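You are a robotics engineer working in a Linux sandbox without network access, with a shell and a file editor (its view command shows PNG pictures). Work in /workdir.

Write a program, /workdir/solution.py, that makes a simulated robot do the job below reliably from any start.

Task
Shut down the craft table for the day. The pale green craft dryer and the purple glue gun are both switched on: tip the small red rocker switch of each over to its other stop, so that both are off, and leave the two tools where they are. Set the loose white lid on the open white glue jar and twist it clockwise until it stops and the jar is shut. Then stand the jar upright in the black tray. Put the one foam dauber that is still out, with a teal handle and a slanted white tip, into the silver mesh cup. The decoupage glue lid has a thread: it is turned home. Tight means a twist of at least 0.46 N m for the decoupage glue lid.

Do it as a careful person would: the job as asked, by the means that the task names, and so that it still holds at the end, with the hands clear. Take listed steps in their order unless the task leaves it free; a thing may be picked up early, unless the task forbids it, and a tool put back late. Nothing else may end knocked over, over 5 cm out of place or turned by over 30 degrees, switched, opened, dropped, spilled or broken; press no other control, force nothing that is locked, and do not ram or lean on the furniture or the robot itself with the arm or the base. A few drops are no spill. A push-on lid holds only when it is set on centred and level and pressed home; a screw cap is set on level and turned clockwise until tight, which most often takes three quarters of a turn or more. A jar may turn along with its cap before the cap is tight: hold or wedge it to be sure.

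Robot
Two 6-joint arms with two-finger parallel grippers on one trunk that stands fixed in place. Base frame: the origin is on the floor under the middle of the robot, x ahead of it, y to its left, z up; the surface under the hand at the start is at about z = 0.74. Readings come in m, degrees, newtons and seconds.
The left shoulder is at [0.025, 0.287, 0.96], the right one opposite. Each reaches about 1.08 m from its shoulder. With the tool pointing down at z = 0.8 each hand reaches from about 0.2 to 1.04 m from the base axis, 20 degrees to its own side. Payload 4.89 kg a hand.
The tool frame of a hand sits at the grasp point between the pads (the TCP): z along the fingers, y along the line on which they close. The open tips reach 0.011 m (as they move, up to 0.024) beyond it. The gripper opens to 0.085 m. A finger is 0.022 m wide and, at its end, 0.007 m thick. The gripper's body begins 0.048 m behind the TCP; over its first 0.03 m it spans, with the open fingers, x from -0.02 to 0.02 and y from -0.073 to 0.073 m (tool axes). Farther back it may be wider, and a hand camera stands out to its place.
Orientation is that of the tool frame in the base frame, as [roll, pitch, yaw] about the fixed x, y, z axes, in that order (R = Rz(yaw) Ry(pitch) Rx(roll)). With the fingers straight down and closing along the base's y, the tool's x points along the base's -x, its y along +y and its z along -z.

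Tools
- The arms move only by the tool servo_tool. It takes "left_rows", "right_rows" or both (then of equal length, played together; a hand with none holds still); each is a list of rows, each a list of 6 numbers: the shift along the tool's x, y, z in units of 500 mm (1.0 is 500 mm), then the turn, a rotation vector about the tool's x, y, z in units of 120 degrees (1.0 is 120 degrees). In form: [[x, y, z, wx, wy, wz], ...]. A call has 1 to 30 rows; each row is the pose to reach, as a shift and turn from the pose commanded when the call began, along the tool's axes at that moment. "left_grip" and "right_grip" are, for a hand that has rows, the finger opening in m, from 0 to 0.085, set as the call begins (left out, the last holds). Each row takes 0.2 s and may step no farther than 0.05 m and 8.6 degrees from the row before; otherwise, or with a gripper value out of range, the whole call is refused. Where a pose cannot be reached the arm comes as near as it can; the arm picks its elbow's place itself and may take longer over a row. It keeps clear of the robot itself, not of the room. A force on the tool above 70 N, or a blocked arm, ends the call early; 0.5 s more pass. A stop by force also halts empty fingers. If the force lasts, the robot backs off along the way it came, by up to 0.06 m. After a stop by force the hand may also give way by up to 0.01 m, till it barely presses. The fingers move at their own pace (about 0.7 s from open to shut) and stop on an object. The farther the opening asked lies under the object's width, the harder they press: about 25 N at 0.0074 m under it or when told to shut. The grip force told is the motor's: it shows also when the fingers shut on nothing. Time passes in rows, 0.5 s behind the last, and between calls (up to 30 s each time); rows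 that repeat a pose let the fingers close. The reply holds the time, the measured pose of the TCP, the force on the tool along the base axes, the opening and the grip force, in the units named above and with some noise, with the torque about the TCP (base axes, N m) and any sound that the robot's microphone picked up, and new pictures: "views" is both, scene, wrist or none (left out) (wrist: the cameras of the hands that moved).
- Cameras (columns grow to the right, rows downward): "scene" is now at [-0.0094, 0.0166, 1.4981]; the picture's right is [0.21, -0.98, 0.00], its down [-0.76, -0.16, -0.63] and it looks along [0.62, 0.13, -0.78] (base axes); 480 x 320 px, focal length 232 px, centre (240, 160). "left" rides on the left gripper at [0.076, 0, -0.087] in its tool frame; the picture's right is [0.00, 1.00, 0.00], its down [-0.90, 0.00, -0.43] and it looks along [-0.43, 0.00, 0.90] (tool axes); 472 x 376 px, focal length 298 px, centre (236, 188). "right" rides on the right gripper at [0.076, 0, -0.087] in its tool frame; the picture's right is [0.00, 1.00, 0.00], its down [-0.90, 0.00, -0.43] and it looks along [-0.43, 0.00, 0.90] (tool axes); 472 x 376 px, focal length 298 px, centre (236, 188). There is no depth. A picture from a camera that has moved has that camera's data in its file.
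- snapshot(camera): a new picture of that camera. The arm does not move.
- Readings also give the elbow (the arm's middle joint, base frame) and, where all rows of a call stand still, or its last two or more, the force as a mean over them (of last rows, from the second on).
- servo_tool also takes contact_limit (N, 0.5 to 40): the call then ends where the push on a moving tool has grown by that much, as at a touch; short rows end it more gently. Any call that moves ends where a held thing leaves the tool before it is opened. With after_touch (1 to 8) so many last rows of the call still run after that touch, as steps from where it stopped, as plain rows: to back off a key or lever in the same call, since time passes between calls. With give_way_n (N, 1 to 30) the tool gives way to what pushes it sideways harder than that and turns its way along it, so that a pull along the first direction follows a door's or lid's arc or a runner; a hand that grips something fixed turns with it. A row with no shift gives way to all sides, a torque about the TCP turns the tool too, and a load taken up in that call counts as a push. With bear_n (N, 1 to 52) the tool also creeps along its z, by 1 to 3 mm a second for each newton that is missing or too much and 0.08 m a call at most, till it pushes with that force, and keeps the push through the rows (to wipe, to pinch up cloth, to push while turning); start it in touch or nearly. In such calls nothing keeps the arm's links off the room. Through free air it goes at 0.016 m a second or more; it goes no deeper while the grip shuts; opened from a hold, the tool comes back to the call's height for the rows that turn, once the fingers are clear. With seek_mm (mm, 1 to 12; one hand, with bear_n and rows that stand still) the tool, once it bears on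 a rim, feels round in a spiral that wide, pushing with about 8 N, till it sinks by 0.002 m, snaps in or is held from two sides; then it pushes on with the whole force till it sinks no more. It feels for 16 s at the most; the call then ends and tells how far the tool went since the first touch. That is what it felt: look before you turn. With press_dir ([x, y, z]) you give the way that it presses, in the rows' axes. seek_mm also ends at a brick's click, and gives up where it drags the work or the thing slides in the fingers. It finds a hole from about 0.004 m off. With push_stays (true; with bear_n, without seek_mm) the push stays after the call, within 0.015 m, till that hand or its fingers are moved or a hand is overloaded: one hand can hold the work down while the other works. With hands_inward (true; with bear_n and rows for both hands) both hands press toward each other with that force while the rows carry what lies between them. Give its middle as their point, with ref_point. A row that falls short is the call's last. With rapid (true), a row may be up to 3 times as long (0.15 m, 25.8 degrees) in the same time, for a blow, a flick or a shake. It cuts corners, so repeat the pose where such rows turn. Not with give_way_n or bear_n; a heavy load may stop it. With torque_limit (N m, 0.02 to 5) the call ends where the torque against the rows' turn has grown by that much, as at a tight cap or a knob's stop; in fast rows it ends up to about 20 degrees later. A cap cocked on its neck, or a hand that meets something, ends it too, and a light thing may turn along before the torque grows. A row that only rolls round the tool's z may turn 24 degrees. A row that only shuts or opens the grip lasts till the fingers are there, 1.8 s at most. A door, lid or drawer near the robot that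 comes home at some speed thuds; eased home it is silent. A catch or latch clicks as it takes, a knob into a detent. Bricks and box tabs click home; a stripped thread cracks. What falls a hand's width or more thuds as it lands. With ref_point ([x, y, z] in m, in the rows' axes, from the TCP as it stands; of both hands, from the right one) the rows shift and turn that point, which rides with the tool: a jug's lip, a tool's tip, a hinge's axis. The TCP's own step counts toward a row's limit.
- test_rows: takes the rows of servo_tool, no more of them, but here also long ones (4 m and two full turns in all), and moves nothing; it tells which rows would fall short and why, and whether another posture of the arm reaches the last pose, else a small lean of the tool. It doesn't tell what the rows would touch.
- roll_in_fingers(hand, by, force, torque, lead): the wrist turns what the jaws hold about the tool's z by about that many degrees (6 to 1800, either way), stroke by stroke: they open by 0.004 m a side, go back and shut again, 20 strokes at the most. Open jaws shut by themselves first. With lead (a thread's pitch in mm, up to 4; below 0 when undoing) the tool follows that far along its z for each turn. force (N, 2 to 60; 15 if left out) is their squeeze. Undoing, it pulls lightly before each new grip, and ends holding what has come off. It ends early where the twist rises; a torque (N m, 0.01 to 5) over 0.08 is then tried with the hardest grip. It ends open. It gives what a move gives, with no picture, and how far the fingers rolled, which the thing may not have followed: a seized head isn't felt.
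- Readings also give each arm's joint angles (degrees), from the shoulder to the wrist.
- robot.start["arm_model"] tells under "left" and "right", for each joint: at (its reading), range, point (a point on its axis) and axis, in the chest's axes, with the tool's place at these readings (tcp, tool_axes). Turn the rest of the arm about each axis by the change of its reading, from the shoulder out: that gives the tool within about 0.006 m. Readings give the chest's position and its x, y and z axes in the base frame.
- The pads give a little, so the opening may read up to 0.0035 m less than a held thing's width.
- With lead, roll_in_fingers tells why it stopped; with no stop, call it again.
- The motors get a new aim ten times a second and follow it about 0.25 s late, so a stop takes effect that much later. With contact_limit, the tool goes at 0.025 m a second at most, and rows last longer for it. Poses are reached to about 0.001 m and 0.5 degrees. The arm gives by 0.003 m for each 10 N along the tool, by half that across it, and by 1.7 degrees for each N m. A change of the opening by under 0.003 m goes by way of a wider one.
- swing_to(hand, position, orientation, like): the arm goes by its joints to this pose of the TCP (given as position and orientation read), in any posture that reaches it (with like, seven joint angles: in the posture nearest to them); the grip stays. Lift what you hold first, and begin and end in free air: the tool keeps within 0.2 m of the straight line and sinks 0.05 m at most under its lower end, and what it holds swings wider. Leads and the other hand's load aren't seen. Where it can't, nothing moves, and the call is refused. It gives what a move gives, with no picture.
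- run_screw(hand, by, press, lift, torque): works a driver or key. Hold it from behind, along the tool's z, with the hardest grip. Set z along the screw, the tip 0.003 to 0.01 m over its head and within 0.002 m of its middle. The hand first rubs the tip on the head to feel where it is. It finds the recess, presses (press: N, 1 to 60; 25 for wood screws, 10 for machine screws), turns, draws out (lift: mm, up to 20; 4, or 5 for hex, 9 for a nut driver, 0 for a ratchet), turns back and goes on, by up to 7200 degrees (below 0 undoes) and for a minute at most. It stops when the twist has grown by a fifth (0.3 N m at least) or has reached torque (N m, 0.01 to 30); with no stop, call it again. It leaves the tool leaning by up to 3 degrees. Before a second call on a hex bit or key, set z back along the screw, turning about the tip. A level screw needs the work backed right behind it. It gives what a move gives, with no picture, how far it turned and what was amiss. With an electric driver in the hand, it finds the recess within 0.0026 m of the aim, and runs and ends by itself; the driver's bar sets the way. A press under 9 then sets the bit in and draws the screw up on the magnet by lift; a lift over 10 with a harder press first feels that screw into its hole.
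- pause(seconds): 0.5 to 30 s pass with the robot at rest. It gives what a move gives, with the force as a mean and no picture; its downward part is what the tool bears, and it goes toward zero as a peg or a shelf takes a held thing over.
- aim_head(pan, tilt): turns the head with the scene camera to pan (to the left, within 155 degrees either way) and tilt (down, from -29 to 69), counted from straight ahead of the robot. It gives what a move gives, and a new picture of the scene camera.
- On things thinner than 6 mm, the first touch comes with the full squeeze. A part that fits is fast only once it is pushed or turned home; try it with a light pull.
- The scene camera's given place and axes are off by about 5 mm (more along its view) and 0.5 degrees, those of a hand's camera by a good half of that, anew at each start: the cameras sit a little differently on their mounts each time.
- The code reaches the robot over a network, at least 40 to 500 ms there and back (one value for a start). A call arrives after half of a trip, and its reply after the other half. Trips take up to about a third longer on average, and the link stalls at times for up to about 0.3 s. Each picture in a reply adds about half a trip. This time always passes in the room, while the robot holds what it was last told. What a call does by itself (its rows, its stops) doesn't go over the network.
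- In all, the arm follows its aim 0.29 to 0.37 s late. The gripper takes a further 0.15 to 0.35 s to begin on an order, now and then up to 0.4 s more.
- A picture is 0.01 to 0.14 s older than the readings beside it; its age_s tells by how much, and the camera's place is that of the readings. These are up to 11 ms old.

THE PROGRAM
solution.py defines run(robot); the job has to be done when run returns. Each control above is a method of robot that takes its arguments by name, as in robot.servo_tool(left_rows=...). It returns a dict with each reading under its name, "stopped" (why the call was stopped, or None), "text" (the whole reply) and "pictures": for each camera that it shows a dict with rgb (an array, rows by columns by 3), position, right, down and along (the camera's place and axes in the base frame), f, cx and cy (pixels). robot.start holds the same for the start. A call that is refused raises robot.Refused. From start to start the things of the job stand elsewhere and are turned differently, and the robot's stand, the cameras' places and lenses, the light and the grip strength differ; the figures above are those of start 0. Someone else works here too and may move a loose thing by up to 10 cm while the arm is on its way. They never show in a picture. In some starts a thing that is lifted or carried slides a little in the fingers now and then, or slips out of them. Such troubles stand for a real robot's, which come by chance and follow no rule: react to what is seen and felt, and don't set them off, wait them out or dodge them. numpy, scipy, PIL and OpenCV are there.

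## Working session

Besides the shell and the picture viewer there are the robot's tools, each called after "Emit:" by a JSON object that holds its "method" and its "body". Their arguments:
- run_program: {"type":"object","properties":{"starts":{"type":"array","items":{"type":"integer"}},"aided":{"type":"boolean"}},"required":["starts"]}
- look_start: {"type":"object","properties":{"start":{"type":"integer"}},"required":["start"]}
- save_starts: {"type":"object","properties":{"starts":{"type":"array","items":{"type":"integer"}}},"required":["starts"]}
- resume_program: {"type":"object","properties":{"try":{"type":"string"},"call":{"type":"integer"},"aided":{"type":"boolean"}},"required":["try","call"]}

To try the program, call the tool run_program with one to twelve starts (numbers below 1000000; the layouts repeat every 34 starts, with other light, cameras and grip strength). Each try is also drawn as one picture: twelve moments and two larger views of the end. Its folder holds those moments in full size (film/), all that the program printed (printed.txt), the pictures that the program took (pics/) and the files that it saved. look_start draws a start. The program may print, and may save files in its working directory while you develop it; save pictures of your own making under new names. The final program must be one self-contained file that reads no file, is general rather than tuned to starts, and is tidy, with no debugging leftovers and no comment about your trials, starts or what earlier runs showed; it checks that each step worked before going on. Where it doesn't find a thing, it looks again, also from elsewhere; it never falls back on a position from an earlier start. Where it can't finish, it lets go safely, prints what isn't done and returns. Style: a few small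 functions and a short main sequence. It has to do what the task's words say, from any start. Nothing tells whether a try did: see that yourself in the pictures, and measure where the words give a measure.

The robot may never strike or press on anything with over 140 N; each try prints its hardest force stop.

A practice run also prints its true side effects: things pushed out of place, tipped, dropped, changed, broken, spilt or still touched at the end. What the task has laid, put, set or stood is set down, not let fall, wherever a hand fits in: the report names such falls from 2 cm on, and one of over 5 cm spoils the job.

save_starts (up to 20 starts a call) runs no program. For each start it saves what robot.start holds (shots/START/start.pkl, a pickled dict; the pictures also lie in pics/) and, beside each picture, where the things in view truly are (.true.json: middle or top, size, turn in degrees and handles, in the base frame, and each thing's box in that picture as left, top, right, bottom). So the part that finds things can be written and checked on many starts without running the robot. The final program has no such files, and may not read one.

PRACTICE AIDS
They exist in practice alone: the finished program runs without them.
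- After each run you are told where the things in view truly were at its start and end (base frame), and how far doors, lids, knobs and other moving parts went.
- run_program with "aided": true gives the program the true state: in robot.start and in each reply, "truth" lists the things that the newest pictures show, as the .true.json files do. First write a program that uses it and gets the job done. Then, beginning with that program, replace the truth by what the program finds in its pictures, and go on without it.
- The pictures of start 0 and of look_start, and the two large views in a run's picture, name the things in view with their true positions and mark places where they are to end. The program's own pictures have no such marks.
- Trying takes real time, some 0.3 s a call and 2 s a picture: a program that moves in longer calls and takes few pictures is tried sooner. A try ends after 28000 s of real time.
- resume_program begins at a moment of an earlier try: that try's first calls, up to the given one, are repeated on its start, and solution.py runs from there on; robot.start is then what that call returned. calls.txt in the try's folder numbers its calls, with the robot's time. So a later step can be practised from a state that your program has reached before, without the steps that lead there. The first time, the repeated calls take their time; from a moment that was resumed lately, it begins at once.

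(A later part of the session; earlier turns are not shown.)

Emit:
{"method": "run_program", "body": {"starts": [3,19,22,5,10,2]}}

```text
start 3: the program ran to its end; ended at 452 s after 188 calls; force stops 0; side effects: dauber short was pushed out of place; dauber short foam was pushed out of place; dauber short foam is still touched; picture: runs/011_start3/film.png
truly, at the start (base frame, m): craft dryer switch middle [0.896, -0.276, 0.801], turned to 10.0 degrees (shut -10.0, open 10.0); glue gun switch middle [0.969, -0.055, 0.753], turned to 10.0 degrees (shut -10.0, open 10.0); decoupage glue jar middle [0.607, -0.24, 0.788], turned -98.0 degrees; black drip tray top [0.345, -0.133, 0.743], turned 25.0 degrees; chisel foam dauber middle [0.496, -0.001, 0.76], turned -16.0 degrees; mesh pen cup middle [0.818, 0.189, 0.792], turned -90.0 degrees; chisel foam dauber head middle [0.493, 0.0, 0.803]; house-shaped wooden box middle [0.643, 0.161, 0.758], turned -130.0 degrees; red house plaque middle [0.639, 0.157, 0.749], turned -130.0 degrees; black candle holder middle [0.737, 0.17, 0.799], turned -90.0 degrees; masking tape roll middle [0.42, 0.1, 0.746], turned -90.0 degrees; round foam dauber head middle [0.802, 0.178, 0.804]; decoupage glue lid middle [0.61, -0.07, 0.747], turned -90.0 degrees; short foam dauber head middle [0.817, 0.208, 0.793]; red h letter middle [0.71, -0.035, 0.743], turned -86.0 degrees; round foam dauber middle [0.802, 0.178, 0.759], turned -90.0 degrees
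truly, at the end (base frame, m): glue gun switch middle [0.969, -0.055, 0.753], turned to -10.0 degrees (shut -10.0, open 10.0); decoupage glue jar middle [0.34, -0.136, 0.792], turned -101.0 degrees; black drip tray top [0.345, -0.133, 0.743], turned 25.0 degrees; chisel foam dauber middle [0.839, 0.186, 0.764], turned -31.0 degrees; mesh pen cup middle [0.819, 0.19, 0.792], turned -89.0 degrees; short foam dauber head middle [0.331, 0.466, 1.068]; short foam dauber middle [0.334, 0.463, 1.034], turned -74.0 degrees; decoupage glue lid middle [0.34, -0.136, 0.836], turned -89.0 degrees
truly, parts that move: craft dryer switch turns from -10 (shut) to 10 (open) degrees: 10 at the start, -10 to 10 on the way, -10 at the end; glue gun switch turns from -10 (shut) to 10 (open) degrees: 10 at the start, -10 to 10 on the way, -10 at the end; glue stick in the gun slides from 0 (shut) to 48 (open) mm: 0 at the start, 0 to 0 on the way, 0 at the end; glue gun trigger turns from 0 (shut) to 16 (open) degrees: -0 at the start, -0 to -0 on the way, -0 at the end
Setback: the dauber is not to be seen
All done.

start 19: the program ran to its end; ended at 311 s after 128 calls; force stops 0; side effects: none; picture: runs/011_start19/film.png
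truly, at the start (base frame, m): craft dryer switch middle [0.896, -0.076, 0.801], turned to 10.0 degrees (shut -10.0, open 10.0); glue gun switch middle [0.969, 0.145, 0.753], turned to 10.0 degrees (shut -10.0, open 10.0); decoupage glue jar middle [0.628, -0.038, 0.788], turned 0.0 degrees; black drip tray top [0.464, -0.005, 0.743], turned 18.0 degrees; chisel foam dauber middle [0.603, -0.131, 0.76], turned -135.0 degrees; mesh pen cup middle [0.818, 0.389, 0.792], turned -90.0 degrees; chisel foam dauber head middle [0.606, -0.129, 0.803]; house-shaped wooden box middle [0.643, 0.361, 0.758], turned -130.0 degrees; red house plaque middle [0.639, 0.357, 0.749], turned -130.0 degrees; masking tape roll middle [0.42, 0.3, 0.746], turned -90.0 degrees; black candle holder middle [0.738, 0.37, 0.799], turned -90.0 degrees; decoupage glue lid middle [0.61, 0.13, 0.747], turned -90.0 degrees; white o letter middle [0.714, -0.151, 0.743], turned -94.0 degrees; black drip tray middle [0.464, -0.007, 0.748], turned 18.0 degrees; round foam dauber head middle [0.802, 0.378, 0.804]; red h letter middle [0.71, 0.165, 0.743], turned -86.0 degrees
truly, at the end (base frame, m): craft dryer switch middle [0.896, -0.076, 0.801], turned to -10.0 degrees (shut -10.0, open 10.0); glue gun switch middle [0.969, 0.145, 0.753], turned to -10.0 degrees (shut -10.0, open 10.0); decoupage glue jar middle [0.628, -0.038, 0.788], turned 0.0 degrees; black drip tray top [0.464, -0.005, 0.743], turned 18.0 degrees; chisel foam dauber middle [0.603, -0.131, 0.76], turned -135.0 degrees; mesh pen cup middle [0.818, 0.389, 0.792], turned -90.0 degrees; glue stick in the gun middle [0.955, 0.142, 0.858], slid to 0.0 (shut 0.0, open 0.048); hot glue gun middle [0.894, 0.145, 0.803], turned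 178.0 degrees; paste tub lid middle [0.907, 0.35, 0.779], turned 60.0 degrees; glue gun trigger middle [0.889, 0.145, 0.802], turned to -0.0 degrees (shut 0.0, open 16.0); blue paste tub middle [0.907, 0.35, 0.761], turned 60.0 degrees; plywood sign blank middle [1.145, 0.265, 0.742], turned -78.0 degrees; hot glue gun cord middle [1.134, 0.103, 0.757]; black candle holder middle [0.738, 0.37, 0.799], turned -90.0 degrees; red h letter middle [0.71, 0.165, 0.743], turned -86.0 degrees; hot glue gun plug middle [1.258, 0.06, 0.91], turned -90.0 degrees
truly, parts that move: craft dryer switch turns from -10 (shut) to 10 (open) degrees: 10 at the start, -10 to 10 on the way, -10 at the end; glue gun switch turns from -10 (shut) to 10 (open) degrees: 10 at the start, -10 to 10 on the way, -10 at the end; glue gun trigger turns from 0 (shut) to 16 (open) degrees: -0 at the start, -0 to -0 on the way, -0 at the end; glue stick in the gun slides from 0 (shut) to 48 (open) mm: 0 at the start, 0 to 0 on the way, 0 at the end; top left craft chest drawer slides from 0 (shut) to 343 (open) mm: 0 at the start, 0 to 0 on the way, 0 at the end
Setback: its lamp is still lit
Setback: the left arm fell short
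Setback: the left arm fell short
Setback: its lamp is still lit
Setback: its lamp is still lit
The hands could not go home: the left arm fell short
Not done: switch off the glue gun; set the lid on the jar; twist the lid tight; stand the jar in the tray; put the dauber into the cup

start 22: the program ran to its end; ended at 662 s after 262 calls; force stops 0; side effects: none; picture: runs/011_start22/film.png
truly, at the start (base frame, m): craft dryer switch middle [0.896, -0.226, 0.801], turned to 10.0 degrees (shut -10.0, open 10.0); glue gun switch middle [0.969, -0.005, 0.753], turned to 10.0 degrees (shut -10.0, open 10.0); decoupage glue jar middle [0.497, -0.13, 0.788], turned 66.0 degrees; black drip tray top [0.294, 0.176, 0.743], turned 176.0 degrees; chisel foam dauber middle [0.571, -0.078, 0.76], turned -2.0 degrees; mesh pen cup middle [1.032, 0.225, 0.792], turned 89.0 degrees; chisel foam dauber head middle [0.567, -0.078, 0.803]; black candle holder middle [0.738, 0.22, 0.799], turned -90.0 degrees; house-shaped wooden box middle [0.643, 0.211, 0.758], turned -130.0 degrees; red house plaque middle [0.639, 0.207, 0.749], turned -130.0 degrees; masking tape roll middle [0.42, 0.15, 0.746], turned -90.0 degrees; decoupage glue lid middle [0.61, -0.02, 0.747], turned -90.0 degrees; green o letter middle [0.71, -0.173, 0.743], turned -84.0 degrees; white h letter middle [0.71, -0.241, 0.743], turned -87.0 degrees; green h letter middle [0.714, -0.113, 0.743], turned -92.0 degrees; white o letter middle [0.714, -0.301, 0.743], turned -94.0 degrees
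truly, at the end (base frame, m): craft dryer switch middle [0.896, -0.226, 0.801], turned to -10.0 degrees (shut -10.0, open 10.0); glue gun switch middle [0.968, -0.005, 0.753], turned to -10.0 degrees (shut -10.0, open 10.0); decoupage glue jar middle [0.293, 0.18, 0.792], turned 70.0 degrees; chisel foam dauber middle [0.571, -0.078, 0.76], turned -2.0 degrees; mesh pen cup middle [1.032, 0.225, 0.792], turned 89.0 degrees; decoupage glue lid middle [0.293, 0.18, 0.836], turned -78.0 degrees; black drip tray middle [0.294, 0.177, 0.748], turned 176.0 degrees; masking tape roll middle [0.42, 0.15, 0.746], turned -90.0 degrees
truly, parts that move: craft dryer switch turns from -10 (shut) to 10 (open) degrees: 10 at the start, -10 to 10 on the way, -10 at the end; glue gun switch turns from -10 (shut) to 10 (open) degrees: 10 at the start, -10 to 10 on the way, -10 at the end; glue stick in the gun slides from 0 (shut) to 48 (open) mm: 0 at the start, 0 to 0 on the way, 0 at the end; glue gun trigger turns from 0 (shut) to 16 (open) degrees: -0 at the start, -0 to -0 on the way, -0 at the end
Setback: no hand can get there
Setback: no hand can get there
Setback: no hand can get there
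Setback: no hand can get there
Setback: no hand can get there
Not done: put the dauber into the cup

start 5: the program ran to its end; ended at 502 s after 204 calls; force stops 0; side effects: dauber short was pushed out of place; dauber short foam was pushed out of place; dauber short foam is still touched; picture: runs/011_start5/film.png
truly, at the start (base frame, m): craft dryer switch middle [0.896, -0.276, 0.801], turned to 10.0 degrees (shut -10.0, open 10.0); decoupage glue jar middle [0.554, -0.231, 0.788], turned -63.0 degrees; black drip tray top [0.361, -0.079, 0.743], turned 7.0 degrees; chisel foam dauber middle [0.502, -0.37, 0.76], turned 168.0 degrees; mesh pen cup middle [0.818, 0.189, 0.792], turned -90.0 degrees; chisel foam dauber head middle [0.505, -0.371, 0.803]; white o letter middle [0.714, -0.351, 0.743], turned -94.0 degrees; white h letter middle [0.71, -0.291, 0.743], turned -87.0 degrees; masking tape roll middle [0.42, 0.1, 0.746], turned -90.0 degrees; green o letter middle [0.71, -0.223, 0.743], turned -84.0 degrees; house-shaped wooden box middle [0.643, 0.161, 0.758], turned -130.0 degrees; red house plaque middle [0.639, 0.157, 0.749], turned -130.0 degrees; decoupage glue lid middle [0.61, -0.07, 0.747], turned -90.0 degrees; green h letter middle [0.714, -0.163, 0.743], turned -92.0 degrees; black drip tray middle [0.361, -0.081, 0.748], turned 7.0 degrees
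truly, at the end (base frame, m): craft dryer switch middle [0.896, -0.276, 0.801], turned to -10.0 degrees (shut -10.0, open 10.0); glue gun switch middle [0.969, -0.055, 0.753], turned to -10.0 degrees (shut -10.0, open 10.0); decoupage glue jar middle [0.356, -0.081, 0.792], turned -63.0 degrees; black drip tray top [0.361, -0.079, 0.743], turned 7.0 degrees; chisel foam dauber middle [0.84, 0.188, 0.764], turned -117.0 degrees; mesh pen cup middle [0.82, 0.189, 0.792], turned -90.0 degrees; short foam dauber head middle [0.337, 0.462, 1.07]; short foam dauber middle [0.342, 0.46, 1.036], turned -77.0 degrees; decoupage glue lid middle [0.356, -0.081, 0.836], turned -82.0 degrees
truly, parts that move: craft dryer switch turns from -10 (shut) to 10 (open) degrees: 10 at the start, -10 to 10 on the way, -10 at the end; glue gun trigger turns from 0 (shut) to 16 (open) degrees: -0 at the start, -0 to -0 on the way, -0 at the end; glue gun switch turns from -10 (shut) to 10 (open) degrees: 10 at the start, -10 to 10 on the way, -10 at the end; glue stick in the gun slides from 0 (shut) to 48 (open) mm: 0 at the start, 0 to 0 on the way, 0 at the end
Setback: the capped jar is not to be seen
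All done.

start 10: the program ran to its end; ended at 555 s after 231 calls; force stops 0; side effects: none; picture: runs/011_start10/film.png
truly, at the start (base frame, m): craft dryer switch middle [0.896, -0.176, 0.801], turned to 10.0 degrees (shut -10.0, open 10.0); decoupage glue jar middle [0.522, -0.144, 0.788], turned -10.0 degrees; black drip tray top [0.306, -0.029, 0.743], turned 161.0 degrees; chisel foam dauber middle [0.65, -0.053, 0.76], turned 48.0 degrees; mesh pen cup middle [0.818, 0.289, 0.792], turned -90.0 degrees; chisel foam dauber head middle [0.647, -0.056, 0.803]; white o letter middle [0.714, -0.251, 0.743], turned -94.0 degrees; white h letter middle [0.71, -0.191, 0.743], turned -87.0 degrees; house-shaped wooden box middle [0.643, 0.261, 0.758], turned -130.0 degrees; red house plaque middle [0.639, 0.257, 0.749], turned -130.0 degrees; masking tape roll middle [0.42, 0.2, 0.746], turned -90.0 degrees; green o letter middle [0.71, -0.123, 0.743], turned -84.0 degrees; black candle holder middle [0.738, 0.27, 0.799], turned -90.0 degrees; decoupage glue lid middle [0.61, 0.03, 0.747], turned -90.0 degrees; green h letter middle [0.714, -0.063, 0.743], turned -92.0 degrees; round foam dauber head middle [0.802, 0.278, 0.804]
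truly, at the end (base frame, m): glue gun switch middle [0.969, 0.045, 0.753], turned to -10.0 degrees (shut -10.0, open 10.0); decoupage glue jar middle [0.522, -0.143, 0.788], turned -10.0 degrees; black drip tray top [0.306, -0.029, 0.743], turned 161.0 degrees; chisel foam dauber middle [0.65, -0.053, 0.76], turned 48.0 degrees; mesh pen cup middle [0.818, 0.289, 0.792], turned -90.0 degrees; decoupage glue lid middle [0.522, -0.143, 0.835], turned -90.0 degrees; masking tape roll middle [0.42, 0.2, 0.746], turned -90.0 degrees
truly, parts that move: craft dryer switch turns from -10 (shut) to 10 (open) degrees: 10 at the start, -10 to 10 on the way, -10 at the end; glue gun trigger turns from 0 (shut) to 16 (open) degrees: -0 at the start, -0 to -0 on the way, -0 at the end; glue gun switch turns from -10 (shut) to 10 (open) degrees: 10 at the start, -10 to 10 on the way, -10 at the end; glue stick in the gun slides from 0 (shut) to 48 (open) mm: 0 at the start, 0 to 0 on the way, 0 at the end
Setback: the capped jar is not to be seen
Setback: the capped jar is not to be seen
Setback: the capped jar is not to be seen
Setback: the capped jar is not to be seen
Setback: the capped jar is not to be seen
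Not done: twist the lid tight; stand the jar in the tray; put the dauber into the cup

start 2: the program ran to its end; ended at 489 s after 219 calls; force stops 0; side effects: none; picture: runs/011_start2/film.png
truly, at the start (base frame, m): craft dryer switch middle [0.896, -0.176, 0.801], turned to 10.0 degrees (shut -10.0, open 10.0); glue gun switch middle [0.969, 0.045, 0.753], turned to 10.0 degrees (shut -10.0, open 10.0); decoupage glue jar middle [0.472, 0.013, 0.788], turned 82.0 degrees; black drip tray top [0.291, 0.03, 0.743], turned 162.0 degrees; chisel foam dauber middle [0.603, -0.146, 0.76], turned 27.0 degrees; mesh pen cup middle [0.818, 0.289, 0.792], turned -90.0 degrees; house-shaped wooden box middle [0.643, 0.261, 0.758], turned -130.0 degrees; chisel foam dauber head middle [0.6, -0.147, 0.803]; masking tape roll middle [0.42, 0.2, 0.746], turned -90.0 degrees; red house plaque middle [0.639, 0.257, 0.749], turned -130.0 degrees; black candle holder middle [0.738, 0.27, 0.799], turned -90.0 degrees; decoupage glue lid middle [0.61, 0.03, 0.747], turned -90.0 degrees; round foam dauber head middle [0.802, 0.278, 0.804]; red h letter middle [0.71, 0.065, 0.743], turned -86.0 degrees; white o letter middle [0.714, -0.251, 0.743], turned -94.0 degrees; white h letter middle [0.71, -0.191, 0.743], turned -87.0 degrees
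truly, at the end (base frame, m): glue gun switch middle [0.969, 0.045, 0.753], turned to -10.0 degrees (shut -10.0, open 10.0); decoupage glue jar middle [0.29, 0.034, 0.792], turned 76.0 degrees; chisel foam dauber middle [0.841, 0.283, 0.764], turned -7.0 degrees; mesh pen cup middle [0.821, 0.29, 0.792], turned -87.0 degrees; masking tape roll middle [0.42, 0.2, 0.746], turned -90.0 degrees
truly, parts that move: craft dryer switch turns from -10 (shut) to 10 (open) degrees: 10 at the start, -10 to 10 on the way, -10 at the end; glue gun switch turns from -10 (shut) to 10 (open) degrees: 10 at the start, -10 to 10 on the way, -10 at the end; glue stick in the gun slides from 0 (shut) to 48 (open) mm: 0 at the start, 0 to 0 on the way, 0 at the end; glue gun trigger turns from 0 (shut) to 16 (open) degrees: -0 at the start, -0 to -0 on the way, -0 at the end
Setback: the lid does not go on
All done.
```

```bash
cd /workdir; cat p1_see.py
```

```text
"""Shuts down the craft table: both tools off, the jar shut and in the tray, the dauber in the cup."""
import cv2
import numpy as np
from scipy import ndimage
from scipy.spatial.distance import cdist
from scipy.spatial.transform import Rotation

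# Lengths are in metres; a "height" counts from the table top.
TABLE = 0.74
LID_RADIUS, LID_HEIGHT = 0.0252, 0.015
JAR_RADIUS, MOUTH_RADIUS, JAR_HEIGHT, CAPPED_HEIGHT = 0.028, 0.0208, 0.096, 0.101
CUP_RADIUS, CUP_HEIGHT = 0.0455, 0.103
DAUBER_RADIUS, DAUBER_HEIGHT = 0.0155, 0.098
TRAY_SIZE, TRAY_HEIGHT = (0.153, 0.099), 0.016
ROCKER_SIZE = (0.021, 0.013)

UP = np.array([0.0, 0.0, 1.0])
TURNS = np.exp(2j * np.pi * np.arange(32) / 32)


class Setback(Exception):
    """A step did not work out and has to be taken again."""


# ---------------------------------------------------------------- geometry

def grid(*axes):
    return np.stack(np.meshgrid(*axes, indexing="ij"), -1).reshape(-1, len(axes))


def ramp(value, zero, one):
    return np.clip((value - zero) / (one - zero), 0, 1)


def above(place, height):
    return np.array([place[0], place[1], TABLE + height])


def heading(degrees):
    return np.array([np.cos(np.radians(degrees)), np.sin(np.radians(degrees)), 0.0])


def bearing(vector):
    return np.degrees(np.arctan2(vector[1], vector[0]))


def apart(a, b):
    return np.linalg.norm((a - b)[..., :2], axis=-1)


def level(xy):
    """Complex numbers as level vectors."""
    return np.stack([xy.real, xy.imag, np.zeros(xy.shape)], -1)


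def tool(yaw=0.0, lean=0.0, roll=0.0):
    """Tool axes with the fingers leaning from straight down towards yaw, rolled about their length."""
    return Rotation.from_euler("ZYZ", [yaw, 180 - lean, roll], degrees=True).as_matrix()


def climb(score, start, span, steps=13, rounds=4):
    """The best of ever finer grids of trials around a start, and its score."""
    best, span = np.array(start, float), np.array(span, float)
    for _ in range(rounds):
        trials = best + grid(*[np.linspace(-s, s, steps) if s else [0] for s in span])
        values = score(trials)
        best, span = trials[np.argmax(values)], span * 3 / (steps - 1)
    return best, values.max()


# ---------------------------------------------------------------- seeing

class View:
    """A hand camera's picture, balanced on the white table and sorted into colours."""

    def __init__(self, picture):
        self.eye = np.array(picture["position"])
        self.axes = np.array([picture[key] for key in ("right", "down", "along")])
        self.focal, self.centre = picture["f"], np.array([picture["cx"], picture["cy"]]) - 0.5
        rgb = np.asarray(picture["rgb"], np.float32)
        light = rgb.sum(2)
        rgb = rgb / np.median(rgb[light >= np.percentile(light, 65)], axis=0)
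        grey = rgb.mean(2)
        r, g, b = cv2.split(cv2.GaussianBlur(rgb, (0, 0), 0.8) + 0.03)
        across, down = (np.indices(grey.shape)[::-1].T - self.centre).T / self.focal
        clear = np.float32((down < 0.12) | (abs(across) < 0.3) & (down < 0.55))
        self.maps = dict(
            grey=grey, clear=clear,
            bare=cv2.erode(clear * (g > 0.65) * (abs(r / b - 1) < 0.15), np.ones((5, 5))),
            black=ramp(grey, 0.42, 0.3) * ramp(r / g, 1.12, 1.05),
            mesh=ramp(abs(r / b - 1), 0.2, 0.12) * ramp(g, 0.22, 0.3) * ramp(g, 0.88, 0.75),
            cream=ramp(g / b, 1.02, 1.05) * ramp(r / g, 0.97, 1.0) * ramp(r / b, 1.4, 1.25) * ramp(g, 0.3, 0.4),
            blue=ramp(b / r, 1.15, 1.35),
            teal=ramp(b / r, 1.15, 1.35) * ramp(b / g, 1.0, 1.08) * ramp(g / r, 1.1, 1.2) * ramp(g, 0.58, 0.48),
            mint=ramp(2 * g / (r + b), 1.02, 1.04) * ramp(g, 0.55, 0.7),
            purple=ramp(b / g, 1.15, 1.3) * ramp(r / g, 1.05, 1.15) * ramp(b / r, 0.95, 1.05),
            orange=ramp(r / g, 1.3, 1.5) * ramp(g / b, 1.4, 1.7),
            red=ramp(r / g, 1.6, 2.2) * ramp(g / b, 1.6, 1.35),
            rocker=ramp(r, 0.25, 0.7) * ramp(r / g, 1.0, 1.3), glow=r)

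    def sample(self, name, points):
        """A map's values where a two-dimensional array of points appears; zero outside the picture."""
        local = (points - self.eye) @ self.axes.T
        pixel = np.float32(self.centre + self.focal * local[..., :2] / np.maximum(local[..., 2:], 1e-3))
        return cv2.remap(self.maps[name], pixel[..., 0], pixel[..., 1], cv2.INTER_LINEAR)


class Plan:
    """A view redrawn from straight above, true for whatever is at one height."""
    STEP = 0.002

    def __init__(self, view, places, height):
        self.view, self.points = view, places + height * UP

    def get(self, name, shift=0.0):
        return self.view.sample(name, self.points + shift)

    def mean(self, image, outer, inner=0.0):
        reach = np.arange(-round(outer / self.STEP), round(outer / self.STEP) + 1) * self.STEP
        distance = np.hypot(reach, reach[:, None])
        kernel = np.float32((distance <= outer) & (distance >= inner))
        return cv2.filter2D(image, -1, kernel / kernel.sum())

    def share(self, name, outer, inner=0.0):
        return self.mean(self.get(name), outer, inner)

    def beside(self, image, offset):
        shift = np.float32([[1, 0, offset.imag / self.STEP], [0, 1, offset.real / self.STEP]])
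        return cv2.warpAffine(image, shift, image.shape[::-1], flags=cv2.INTER_LINEAR | cv2.WARP_INVERSE_MAP)

    def disc(self, radius):
        """How much of a circle is lighter inside than outside."""
        grey = self.get("grey")
        steps = [self.beside(grey, (radius - 0.002) * t) - self.beside(grey, (radius + 0.002) * t) for t in TURNS]
        return ramp(np.array(steps), 0.01, 0.08).mean(0)

    def rim(self, radius):
        """How much of a circle has an edge along it."""
        dx, dy = (self.get("grey", d) - self.get("grey", -d) for d in 0.0007 * np.eye(3)[:2])
        xx, yy, xy = (ndimage.gaussian_filter(a, 0.5) for a in (dx * dx, dy * dy, dx * dy))
        cos, sin = np.array([xx - yy, 2 * xy]) / (xx + yy + 0.0004)
        along = [self.beside(np.float32(cos * (t * t).real + sin * (t * t).imag), radius * t) for t in TURNS]
        return ramp(np.array(along), 0.1, 0.7).mean(0)


def like_lid(plan):
    grey = plan.get("grey")
    blotches = plan.mean(abs(grey - plan.mean(grey, 0.006)), 0.017)
    return plan.disc(LID_RADIUS) ** 3 * ramp(blotches, 0.03, 0.015) * ramp(plan.mean(grey, 0.02), 0.7, 0.85)


def like_open_jar(plan):
    hollow = plan.share("grey", 0.026, 0.022) - plan.share("grey", 0.02, 0.016)
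    return plan.rim(MOUTH_RADIUS) ** 2 * ramp(plan.share("cream", 0.019), 0.2, 0.6) * ramp(hollow, -0.08, 0.0)


def like_cup(plan):
    return plan.rim(CUP_RADIUS) ** 2 * ramp(plan.share("mesh", 0.042), 0.2, 0.45)


def like_dauber(plan):
    towards = (plan.view.eye - plan.points) * [1, 1, 0]
    front = plan.get("teal", 0.012 * towards / np.linalg.norm(towards + 1e-9, axis=2, keepdims=True))
    return plan.mean(front, 0.014) * ramp(plan.share("blue", 0.045, 0.03), 0.25, 0.08)


def like_tray(plan):
    filled = ramp(plan.share("black", 0.045), 0.6, 0.9)
    return plan.share("black", 0.08) * filled * ramp(plan.share("bare", 0.12, 0.095), 0.15, 0.35)


def like_dryer(plan):
    return plan.share("red", 0.009) * ramp(plan.share("mint", 0.035, 0.015), 0.05, 0.25)


def like_gun(plan):
    on_base = ramp(plan.share("black", 0.025, 0.012), 0.05, 0.2)
    return plan.share("red", 0.009) * on_base * ramp(plan.share("purple", 0.058), 0.005, 0.03)


# name: (how it looks, at what height, least likeness)
LOOKS = {
    "dryer": (like_dryer, 0.063, 0.2),
    "gun": (like_gun, 0.014, 0.12),
    "lid": (like_lid, LID_HEIGHT, 0.45),
    "open jar": (like_open_jar, JAR_HEIGHT, 0.42),
    "capped jar": (like_lid, CAPPED_HEIGHT, 0.45),
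    "tray": (like_tray, TRAY_HEIGHT / 2, 0.3),
    "cup": (like_cup, CUP_HEIGHT, 0.35),
    "dauber": (like_dauber, 0.026, 0.08),
}


def likeness(views, like, height, middle, reach):
    """Places on the table within reach of a middle, and how much the views agree that the thing is there."""
    span = np.arange(-reach - 0.06, reach + 0.06, Plan.STEP)
    places = above(middle, 0) + level(span[:, None] + 1j * span)
    total = count = 0
    for view in views:
        plan = Plan(view, places, height)
        seen = ramp(plan.share("clear", 0.02), 0.7, 1)
        total, count = total + seen * ndimage.maximum_filter(like(plan).clip(0), 3) ** 1.5, count + seen
    return places, (total / (count + 0.3)) ** (1 / 1.5) * (apart(places, middle) < reach)


def peak(places, score, least):
    """The middle of the highest peak of a score, or None if it is too low."""
    if score.max() < least:
        return None
    top = places[np.unravel_index(score.argmax(), score.shape)]
    weight = np.maximum(score - 0.8 * score.max(), 0) * (apart(places, top) < 0.04)
    return np.tensordot(weight, places, 2) / weight.sum()


def fit_outline(view, name, middle, outline, outward, slack, yaw=0.0, turn=0.0):
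    """Shifts and turns an outline (complex numbers) until a map falls most steeply across it."""
    def contrast(trials):
        spin = np.exp(1j * np.radians(trials[:, 2:]))
        inner, outer = (view.sample(name, middle + level(trials[:, :2] @ [[1], [1j]] + spin * (outline + e * outward)))
                        for e in (-1, 1))
        return np.tanh((inner - outer) / 0.2).mean(1)
    (x, y, yaw), _ = climb(contrast, [0, 0, yaw], [slack, slack, turn], 17)
    return middle + [x, y, 0], yaw


def fit_circle(view, middle, radius, light=True):
    return fit_outline(view, "grey", middle, radius * TURNS, (0.0006 if light else -0.0006) * TURNS, 0.005)[0]


def fit_rectangle(view, name, middle, size, yaw, turn):
    outward = np.repeat([1, 1j, -1, -1j], 10)
    square = outward * (1 + 1j * np.tile(np.linspace(-0.75, 0.75, 10), 4))
    outline = (square.real * size[0] + 1j * square.imag * size[1]) / 2
    return fit_outline(view, name, middle, outline, outward * size[0] / 25, size[0] / 5, yaw, turn)


def mount_error(views, position, axes):
    """How far a camera sits from its stated place, judged by where its own open fingertips appear."""
    view = views[-1]
    view.maps["fingers"] = np.sqrt(cv2.GaussianBlur(np.max([v.maps["grey"] for v in views], 0).clip(0, 1), (0, 0), 0.8))
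    edge = np.vstack([grid([0.0083], np.linspace(0.0445, 0.0485, 8), [0.0105]),
                      grid(np.linspace(-0.007, 0.003, 8), [0.0425], [0.0105])])
    outward = np.repeat([[0.75, 0, 0.66], [0, -1, 0]], 8, axis=0)
    edge, outward = (np.vstack([a, a * [1, -1, 1]]) for a in (edge, outward))

    def contrast(shifts, reach):
        outer, inner = (view.sample("fingers", position + (edge + e * outward - shifts[:, None]) @ axes.T)
                        for e in (reach, -reach))
        return (outer - inner).mean(1)
    rough, _ = climb(lambda shifts: contrast(shifts, 0.0012), np.zeros(3), [0.014] * 3, 23, 1)
    return climb(lambda shifts: contrast(shifts, 0.0006), rough, [0.003] * 3)[0]
```

```bash
cd /workdir; cat p2_arm.py
```

```text
# ---------------------------------------------------------------- moving

UPRIGHT = np.array([0.0, 10, 0, 85, 90, 90, 0])
FLIPPED = np.array([0.0, 10, 0, 130, 40, -90, 0])
OPEN = 0.085


def hand_points(opening):
    """Points throughout the fingers, knuckles, camera and wrist, in tool axes."""
    tip, gap = np.interp(opening, [0, 0.05, OPEN], [0.024, 0.021, 0.011]), opening / 2
    knuckle = np.interp(opening, [0, OPEN], [0.062, 0.075])
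    boxes = [(-0.011, 0.011, gap, gap + 0.007, tip - 0.006, tip),
             (-0.011, 0.011, gap, gap + 0.013, tip - 0.04, tip - 0.006),
             (-0.014, 0.014, gap, gap + 0.033, tip - 0.055, tip - 0.046),
             (-0.007, 0.007, gap, knuckle, -0.09, -0.062),
             (-0.02, 0.02, 0.005, 0.042, -0.09, -0.048),
             (0.065, 0.1, 0.013, 0.013, -0.117, -0.08),
             (-0.055, -0.03, 0.018, 0.018, -0.125, -0.08)]
    half = np.vstack([grid(*[np.linspace(a, b, int((b - a) / 0.012) + 2) for a, b in np.reshape(box, (3, 2))])
                      for box in boxes])
    wrist = 0.04 * level(TURNS[::3]) - np.arange(0.09, 0.2, 0.015)[:, None, None] * UP
    return np.unique(np.vstack([half, half * [1, -1, 1], *wrist]), axis=0)


class Arm:
    """One arm with its gripper and camera."""

    def __init__(self, robot, side):
        self.robot, self.side, self.sign = robot, side, 1 if side == "left" else -1
        self.model = {key: np.array(value) for key, value in robot.start["arm_model"][side].items()}
        self.chest = np.array(robot.start["chest position"])
        self.home = np.array([0.36, self.sign * 0.42, 1.1])
        self.mount = None
        self.load = None
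        self.note(robot.start, np.zeros(3))

    def note(self, reply, aim):
        """Takes in a reply. The aim, from which the next rows count, is eased towards the measured place."""
        self.reply = reply
        self.position = self.read("position")
        self.aim = aim + (self.position - aim) * ramp(np.linalg.norm(self.position - aim), 0.0005, 0.003)
        self.axes = Rotation.from_euler("xyz", self.read("orientation"), degrees=True).as_matrix()
        self.width = float(self.read("gripper_width"))
        return reply["stopped"]

    def read(self, name):
        return np.array(self.reply[f"{self.side}_{name}"])

    def kinematics(self, joints):
        """The tool's place and axes, and a point on and the direction of every joint's axis."""
        turn, shift, points, hinges = np.eye(3), self.chest, [], []
        for axis, point, angle in zip(self.model["axis"], self.model["point"], np.radians(joints - self.model["at"])):
            points.append(turn @ point + shift)
            hinges.append(turn @ axis)
            turn = turn @ cv2.Rodrigues(axis * angle)[0]
            shift = points[-1] - turn @ point
        return turn @ self.model["tcp"] + shift, turn @ self.model["tool_axes"].T, np.array(points), np.array(hinges)

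    def joints_for(self, position, axes, joints=UPRIGHT):
        """Joint angles for a pose, in the posture of the given ones and clear of the stops; None if out of reach."""
        low, high = self.model["range"].T
        spare = np.minimum(10, (high - low) / 2)
        for _ in range(30):
            at, facing, points, hinges = self.kinematics(joints)
            error = np.r_[position - at, 0.3 * Rotation.from_matrix(axes @ facing.T).as_rotvec()]
            if np.linalg.norm(error) < 0.0005:
                return joints
            jacobian = np.vstack([np.cross(hinges, at - points).T, 0.3 * hinges.T])
            step = np.degrees(jacobian.T @ np.linalg.solve(jacobian @ jacobian.T + 1e-4 * np.eye(6), error))
            joints = np.clip(joints + step * min(1, 25 / abs(step).max()), low + spare, high - spare)
        return None

    def reaches(self, position, axes):
        return self.joints_for(position, axes) is not None

    def servo(self, rows, grip=None, **options):
        if grip is not None:
            options[self.side + "_grip"] = grip
        aim = self.aim + self.axes @ rows[-1][:3] * 0.5
        return self.note(self.robot.servo_tool(**{self.side + "_rows": np.array(rows).tolist()}, **options), aim)

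    def move(self, position, axes=None, touch=None, **options):
        """Goes straight to a pose. With a touch force it stops at a touch, and returns whether it did."""
        shift = self.axes.T @ (position - self.aim)
        turn = Rotation.from_matrix(self.axes.T @ (self.axes if axes is None else axes)).as_rotvec(degrees=True)
        count = min(29, 1 + int(max(np.linalg.norm(shift) / (0.004 if touch else 0.035), np.linalg.norm(turn) / 8)))
        if touch:
            options["contact_limit"] = touch
        stopped = self.servo([np.r_[shift / 0.5, turn / 120] * min(k / count, 1) for k in range(1, count + 2)], **options)
        if self.load and self.read("finger_force") < 1 or self.load and self.width < self.load[0] - 0.008:
            self.load = None
            raise Setback("it slipped out of the fingers")
        if stopped and not touch:
            raise Setback(stopped)
        if not stopped and np.linalg.norm(position - self.position) > 0.02:
            raise Setback(f"the {self.side} arm fell short")
        return bool(stopped)

    def settle(self, position, axes, **options):
        """Goes to a pose gently and corrects what error is left."""
        for _ in range(3):
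            if self.move(position, axes, touch=5, **options):
                raise Setback("something is in the hand's way")
            if np.linalg.norm(position - self.position) < 0.001 and abs(axes - self.axes).max() < 0.012:
                break

    def travel(self, position, axes, grip=None, height=0.23):
        """Goes up, across over everything on the table, and down."""
        height = max(height, position[2] - TABLE)
        if self.position[2] < TABLE + height - 0.02:
            self.move(above(self.position, min(height, 0.23)))
        if np.trace(self.axes.T @ axes) < 0.5:
            self.move(above((self.position + position) / 2 * [0.85, 1, 1], height + 0.03), tool())
        self.move(above(position, height), axes, grip=grip)
        if position[2] < TABLE + height:
            self.move(position, axes)

    def swing(self, position, axes, posture):
        joints = self.joints_for(position, axes, posture)
        angles = Rotation.from_matrix(axes).as_euler("xyz", degrees=True)
        if joints is None or self.note(self.robot.swing_to(
                hand=self.side, position=position.tolist(), orientation=angles.tolist(), like=joints.tolist()), position):
            raise Setback(f"the {self.side} arm cannot turn its wrist over")

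    def grip(self, width):
        self.load = None
        self.servo(np.zeros((4, 6)), grip=width)

    def take(self, width, squeeze=0.0):
        """Closes on a thing of about this width and remembers where it was taken from."""
        self.grip(squeeze)
        if abs(self.width - width) > 0.007 or self.read("finger_force") < 1.5:
            raise Setback("the fingers did not get hold of it")
        self.load = self.width, self.position, self.axes

    def look(self):
        self.servo(np.zeros((1, 6)), views="wrist")
        view = View(self.reply["pictures"][self.side])
        if self.mount is not None:
            view.eye += self.mount @ view.axes
        return view

    def park(self):
        """Puts back what the hand still carries, lets go and goes home."""
        if self.load:
            _, position, axes = self.load
            self.travel(position + 0.02 * UP, axes)
            self.move(position - 0.003 * UP, touch=3)
        if np.linalg.norm(self.position - self.home) < 0.01:
            return
        if self.read("finger_force") > 1 and self.width > 0.005:
            self.grip(min(self.width + 0.025, OPEN))
        if self.read("joint angles")[5] < 0:
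            if self.position[2] < TABLE + 0.1:
                self.move(self.position - 0.08 * self.axes[:, 2])
            self.move(above(self.position, 0.3))
            self.swing(self.home, tool(), UPRIGHT)
        elif self.position[2] < TABLE + 0.1 and self.axes[2, 2] > -0.8:
            self.move(self.position - 0.1 * self.axes[:, 2])
        self.travel(self.home, tool(), grip=OPEN)


# ---------------------------------------------------------------- the table

# x, y to the arm's own side, lean: where each camera looks from in a survey
STATIONS = [(0.40, 0.22, -15), (0.54, 0.08, -10), (0.62, 0.32, -10), (0.76, 0.12, -5), (0.86, 0.30, 5)]
# Per tool: the nose's colour, height and distance from the rocker; the lamp; rods (rearward, height, twice; radius).
TOOLS = {
    "dryer": dict(nose=("black", 0.045, 0.06), lamp=-0.018, rods=[(-0.09, 0.028, 0.09, 0.028, 0.027)]),
    "gun": dict(nose=("orange", 0.066, 0.16), lamp=-0.016j,
                rods=[(-0.037, 0.106, -0.14, 0.07, 0.019), (-0.02, 0.113, 0.028, 0.133, 0.004),
                      (-0.034, 0.015, -0.05, 0.09, 0.013)]),
}
UPRIGHTS = {"open jar": (0.03, 0.085), "capped jar": (0.03, 0.085), "dauber": (0.02, 0.088), "cup": (0.05, 0.075)}


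def rod(a, b, radius):
    """A row of balls (x, y, z, radius)."""
    count = 2 + int(np.linalg.norm(b - a) / radius * 1.5)
    return np.c_[np.linspace(a, b, count), np.full(count, radius)]


class Table:
    """What is known about the things on the table, and how the hands get at them."""

    def __init__(self, robot):
        self.arms = [Arm(robot, "left"), Arm(robot, "right")]
        self.views, self.places, self.yaws, self.surveys = [], {}, {}, 0

    def other(self, arm):
        return self.arms[self.arms[0] is arm]

    def clear_hands(self):
        for arm in sorted(self.arms, key=lambda arm: -arm.position[2]):
            arm.park()

    def survey(self):
        """Looks the whole table over, each time from other places."""
        self.clear_hands()
        self.views, self.places = [], {}
        offset = 0.05 * heading(135 * self.surveys) * (self.surveys > 0)
        self.surveys += 1
        for arm in self.arms:
            views = []
            for x, y, lean in STATIONS:
                arm.travel(np.array([x, arm.sign * y, 1.08]) + offset, tool(0, lean), grip=OPEN)
                views.append(arm.look())
            if arm.mount is None:
                arm.mount = views[-1].axes @ arm.axes @ mount_error(views, arm.position, arm.axes)
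                for view in views:
                    view.eye += arm.mount @ view.axes
            self.views += views
            arm.park()
        scores = {name: self.spot(name, self.views, np.array([0.7, 0, 0]), 0.55) for name in LOOKS}
        self.places.pop(min(["open jar", "capped jar"], key=scores.get), None)

    def spot(self, name, views, middle, reach):
        """Notes where the views show a thing, or that they don't, and returns its likeness."""
        like, height, least = LOOKS[name]
        places, score = likeness(views, like, height, middle, reach)
        score *= places[..., 0] > 0.25
        if name in self.places and (score * (apart(places, self.places[name]) < 0.012)).max() > 0.6 * score.max():
            score, least = score * (apart(places, self.places[name]) < 0.04), 0.6 * least
        for other in {"cup": ["open jar"], "dauber": ["cup"]}.get(name, []):
            if other in self.places:
                score *= apart(places, self.places[other]) > 0.06
        self.places.pop(name, None)
        place = peak(places, score, least)
        if place is not None and name in TOOLS:
            colour, nose_height, distance = TOOLS[name]["nose"]
            places, share = likeness(views + self.views, lambda plan: plan.share(colour, 0.012), nose_height, place, 0.2)
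            nose = peak(places, share * (abs(apart(places, place) - distance) < 0.025), 0.1)
            if nose is None:
                return 0.0
            self.yaws[name] = bearing(place - nose)
        if place is not None:
            self.places[name] = above(place, height)
        return score.max()

    def find(self, name):
        if name not in self.places:
            raise Setback(f"the {name} is not to be seen")
        return self.places[name]

    def recheck(self, name, view):
        """Finds a thing afresh in a close view; tells whether it is still where it was thought to be."""
        before = self.find(name)
        self.spot(name, [view], before, 0.14)
        return apart(self.find(name), before) < 0.012

    def obstacles(self, but):
        balls = [np.zeros((1, 4))]
        for name, place in self.places.items():
            if name in UPRIGHTS and name not in but:
                radius, top = UPRIGHTS[name]
                balls.append(rod(above(place, 0.01), above(place, top), radius))
            for u, h, v, k, radius in TOOLS[name]["rods"] if name in TOOLS else []:
                rear = heading(self.yaws[name])
                balls.append(rod(above(place + u * rear, h), above(place + v * rear, k), radius))
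        return np.vstack(balls)

    def crowding(self, points, balls):
        """A cost for points near known things, or low down where no view showed bare table behind them."""
        room = (cdist(points, balls[:, :3]) - balls[:, 3]).min()
        if room < 0.003:
            return np.inf
        low = points[points[:, 2] < TABLE + 0.13][None]
        unseen = np.sum(np.max([view.sample("bare", low) for view in self.views], 0) < 0.5) if low.size else 0
        return 1000 * max(0.016 - room, 0) + 0.1 * unseen

    def choose(self, options, opening, but=(), balls=None, also=None, posture=UPRIGHT):
        """The best of some (cost, arm, position, axes) that the arm reaches with room for its hand and wrist."""
        balls = self.obstacles(but) if balls is None else np.vstack([self.obstacles(but), balls])
        shape = hand_points(opening)
        rated = []
        for cost, arm, position, axes in options:
            points = position + shape @ axes.T
            if points[shape[:, 2] < -0.04, 2].min() > TABLE + 0.013:
                rated.append((cost + self.crowding(points, balls), arm, position, axes))
        least, best = np.inf, None
        for cost, *pose in sorted(rated, key=lambda option: option[0]):
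            if cost >= least:
                break
            joints = pose[0].joints_for(*pose[1:], posture)
            if joints is not None and (also is None or also(*pose)):
                links = pose[0].kinematics(joints)[2][3:]
                cost += self.crowding(np.linspace(links[:-1], links[1:], 20).reshape(-1, 3) - 0.055 * UP, balls)
                if cost < least:
                    least, best = cost, pose
        if best is None:
            raise Setback("no hand can get there")
        return best

    def approach(self, name, plan, back, aside=0.0):
        """Brings a hand to just short of its planned pose and looks; follows the thing if it has been moved."""
        for _ in range(4):
            arm, position, axes = plan(self.find(name))
            self.other(arm).park()
            arm.travel(position + axes @ [aside, 0, -back], axes)
            view = arm.look()
            if self.recheck(name, view):
                return arm, axes, view
        raise Setback(f"the {name} does not stay in one place")
```

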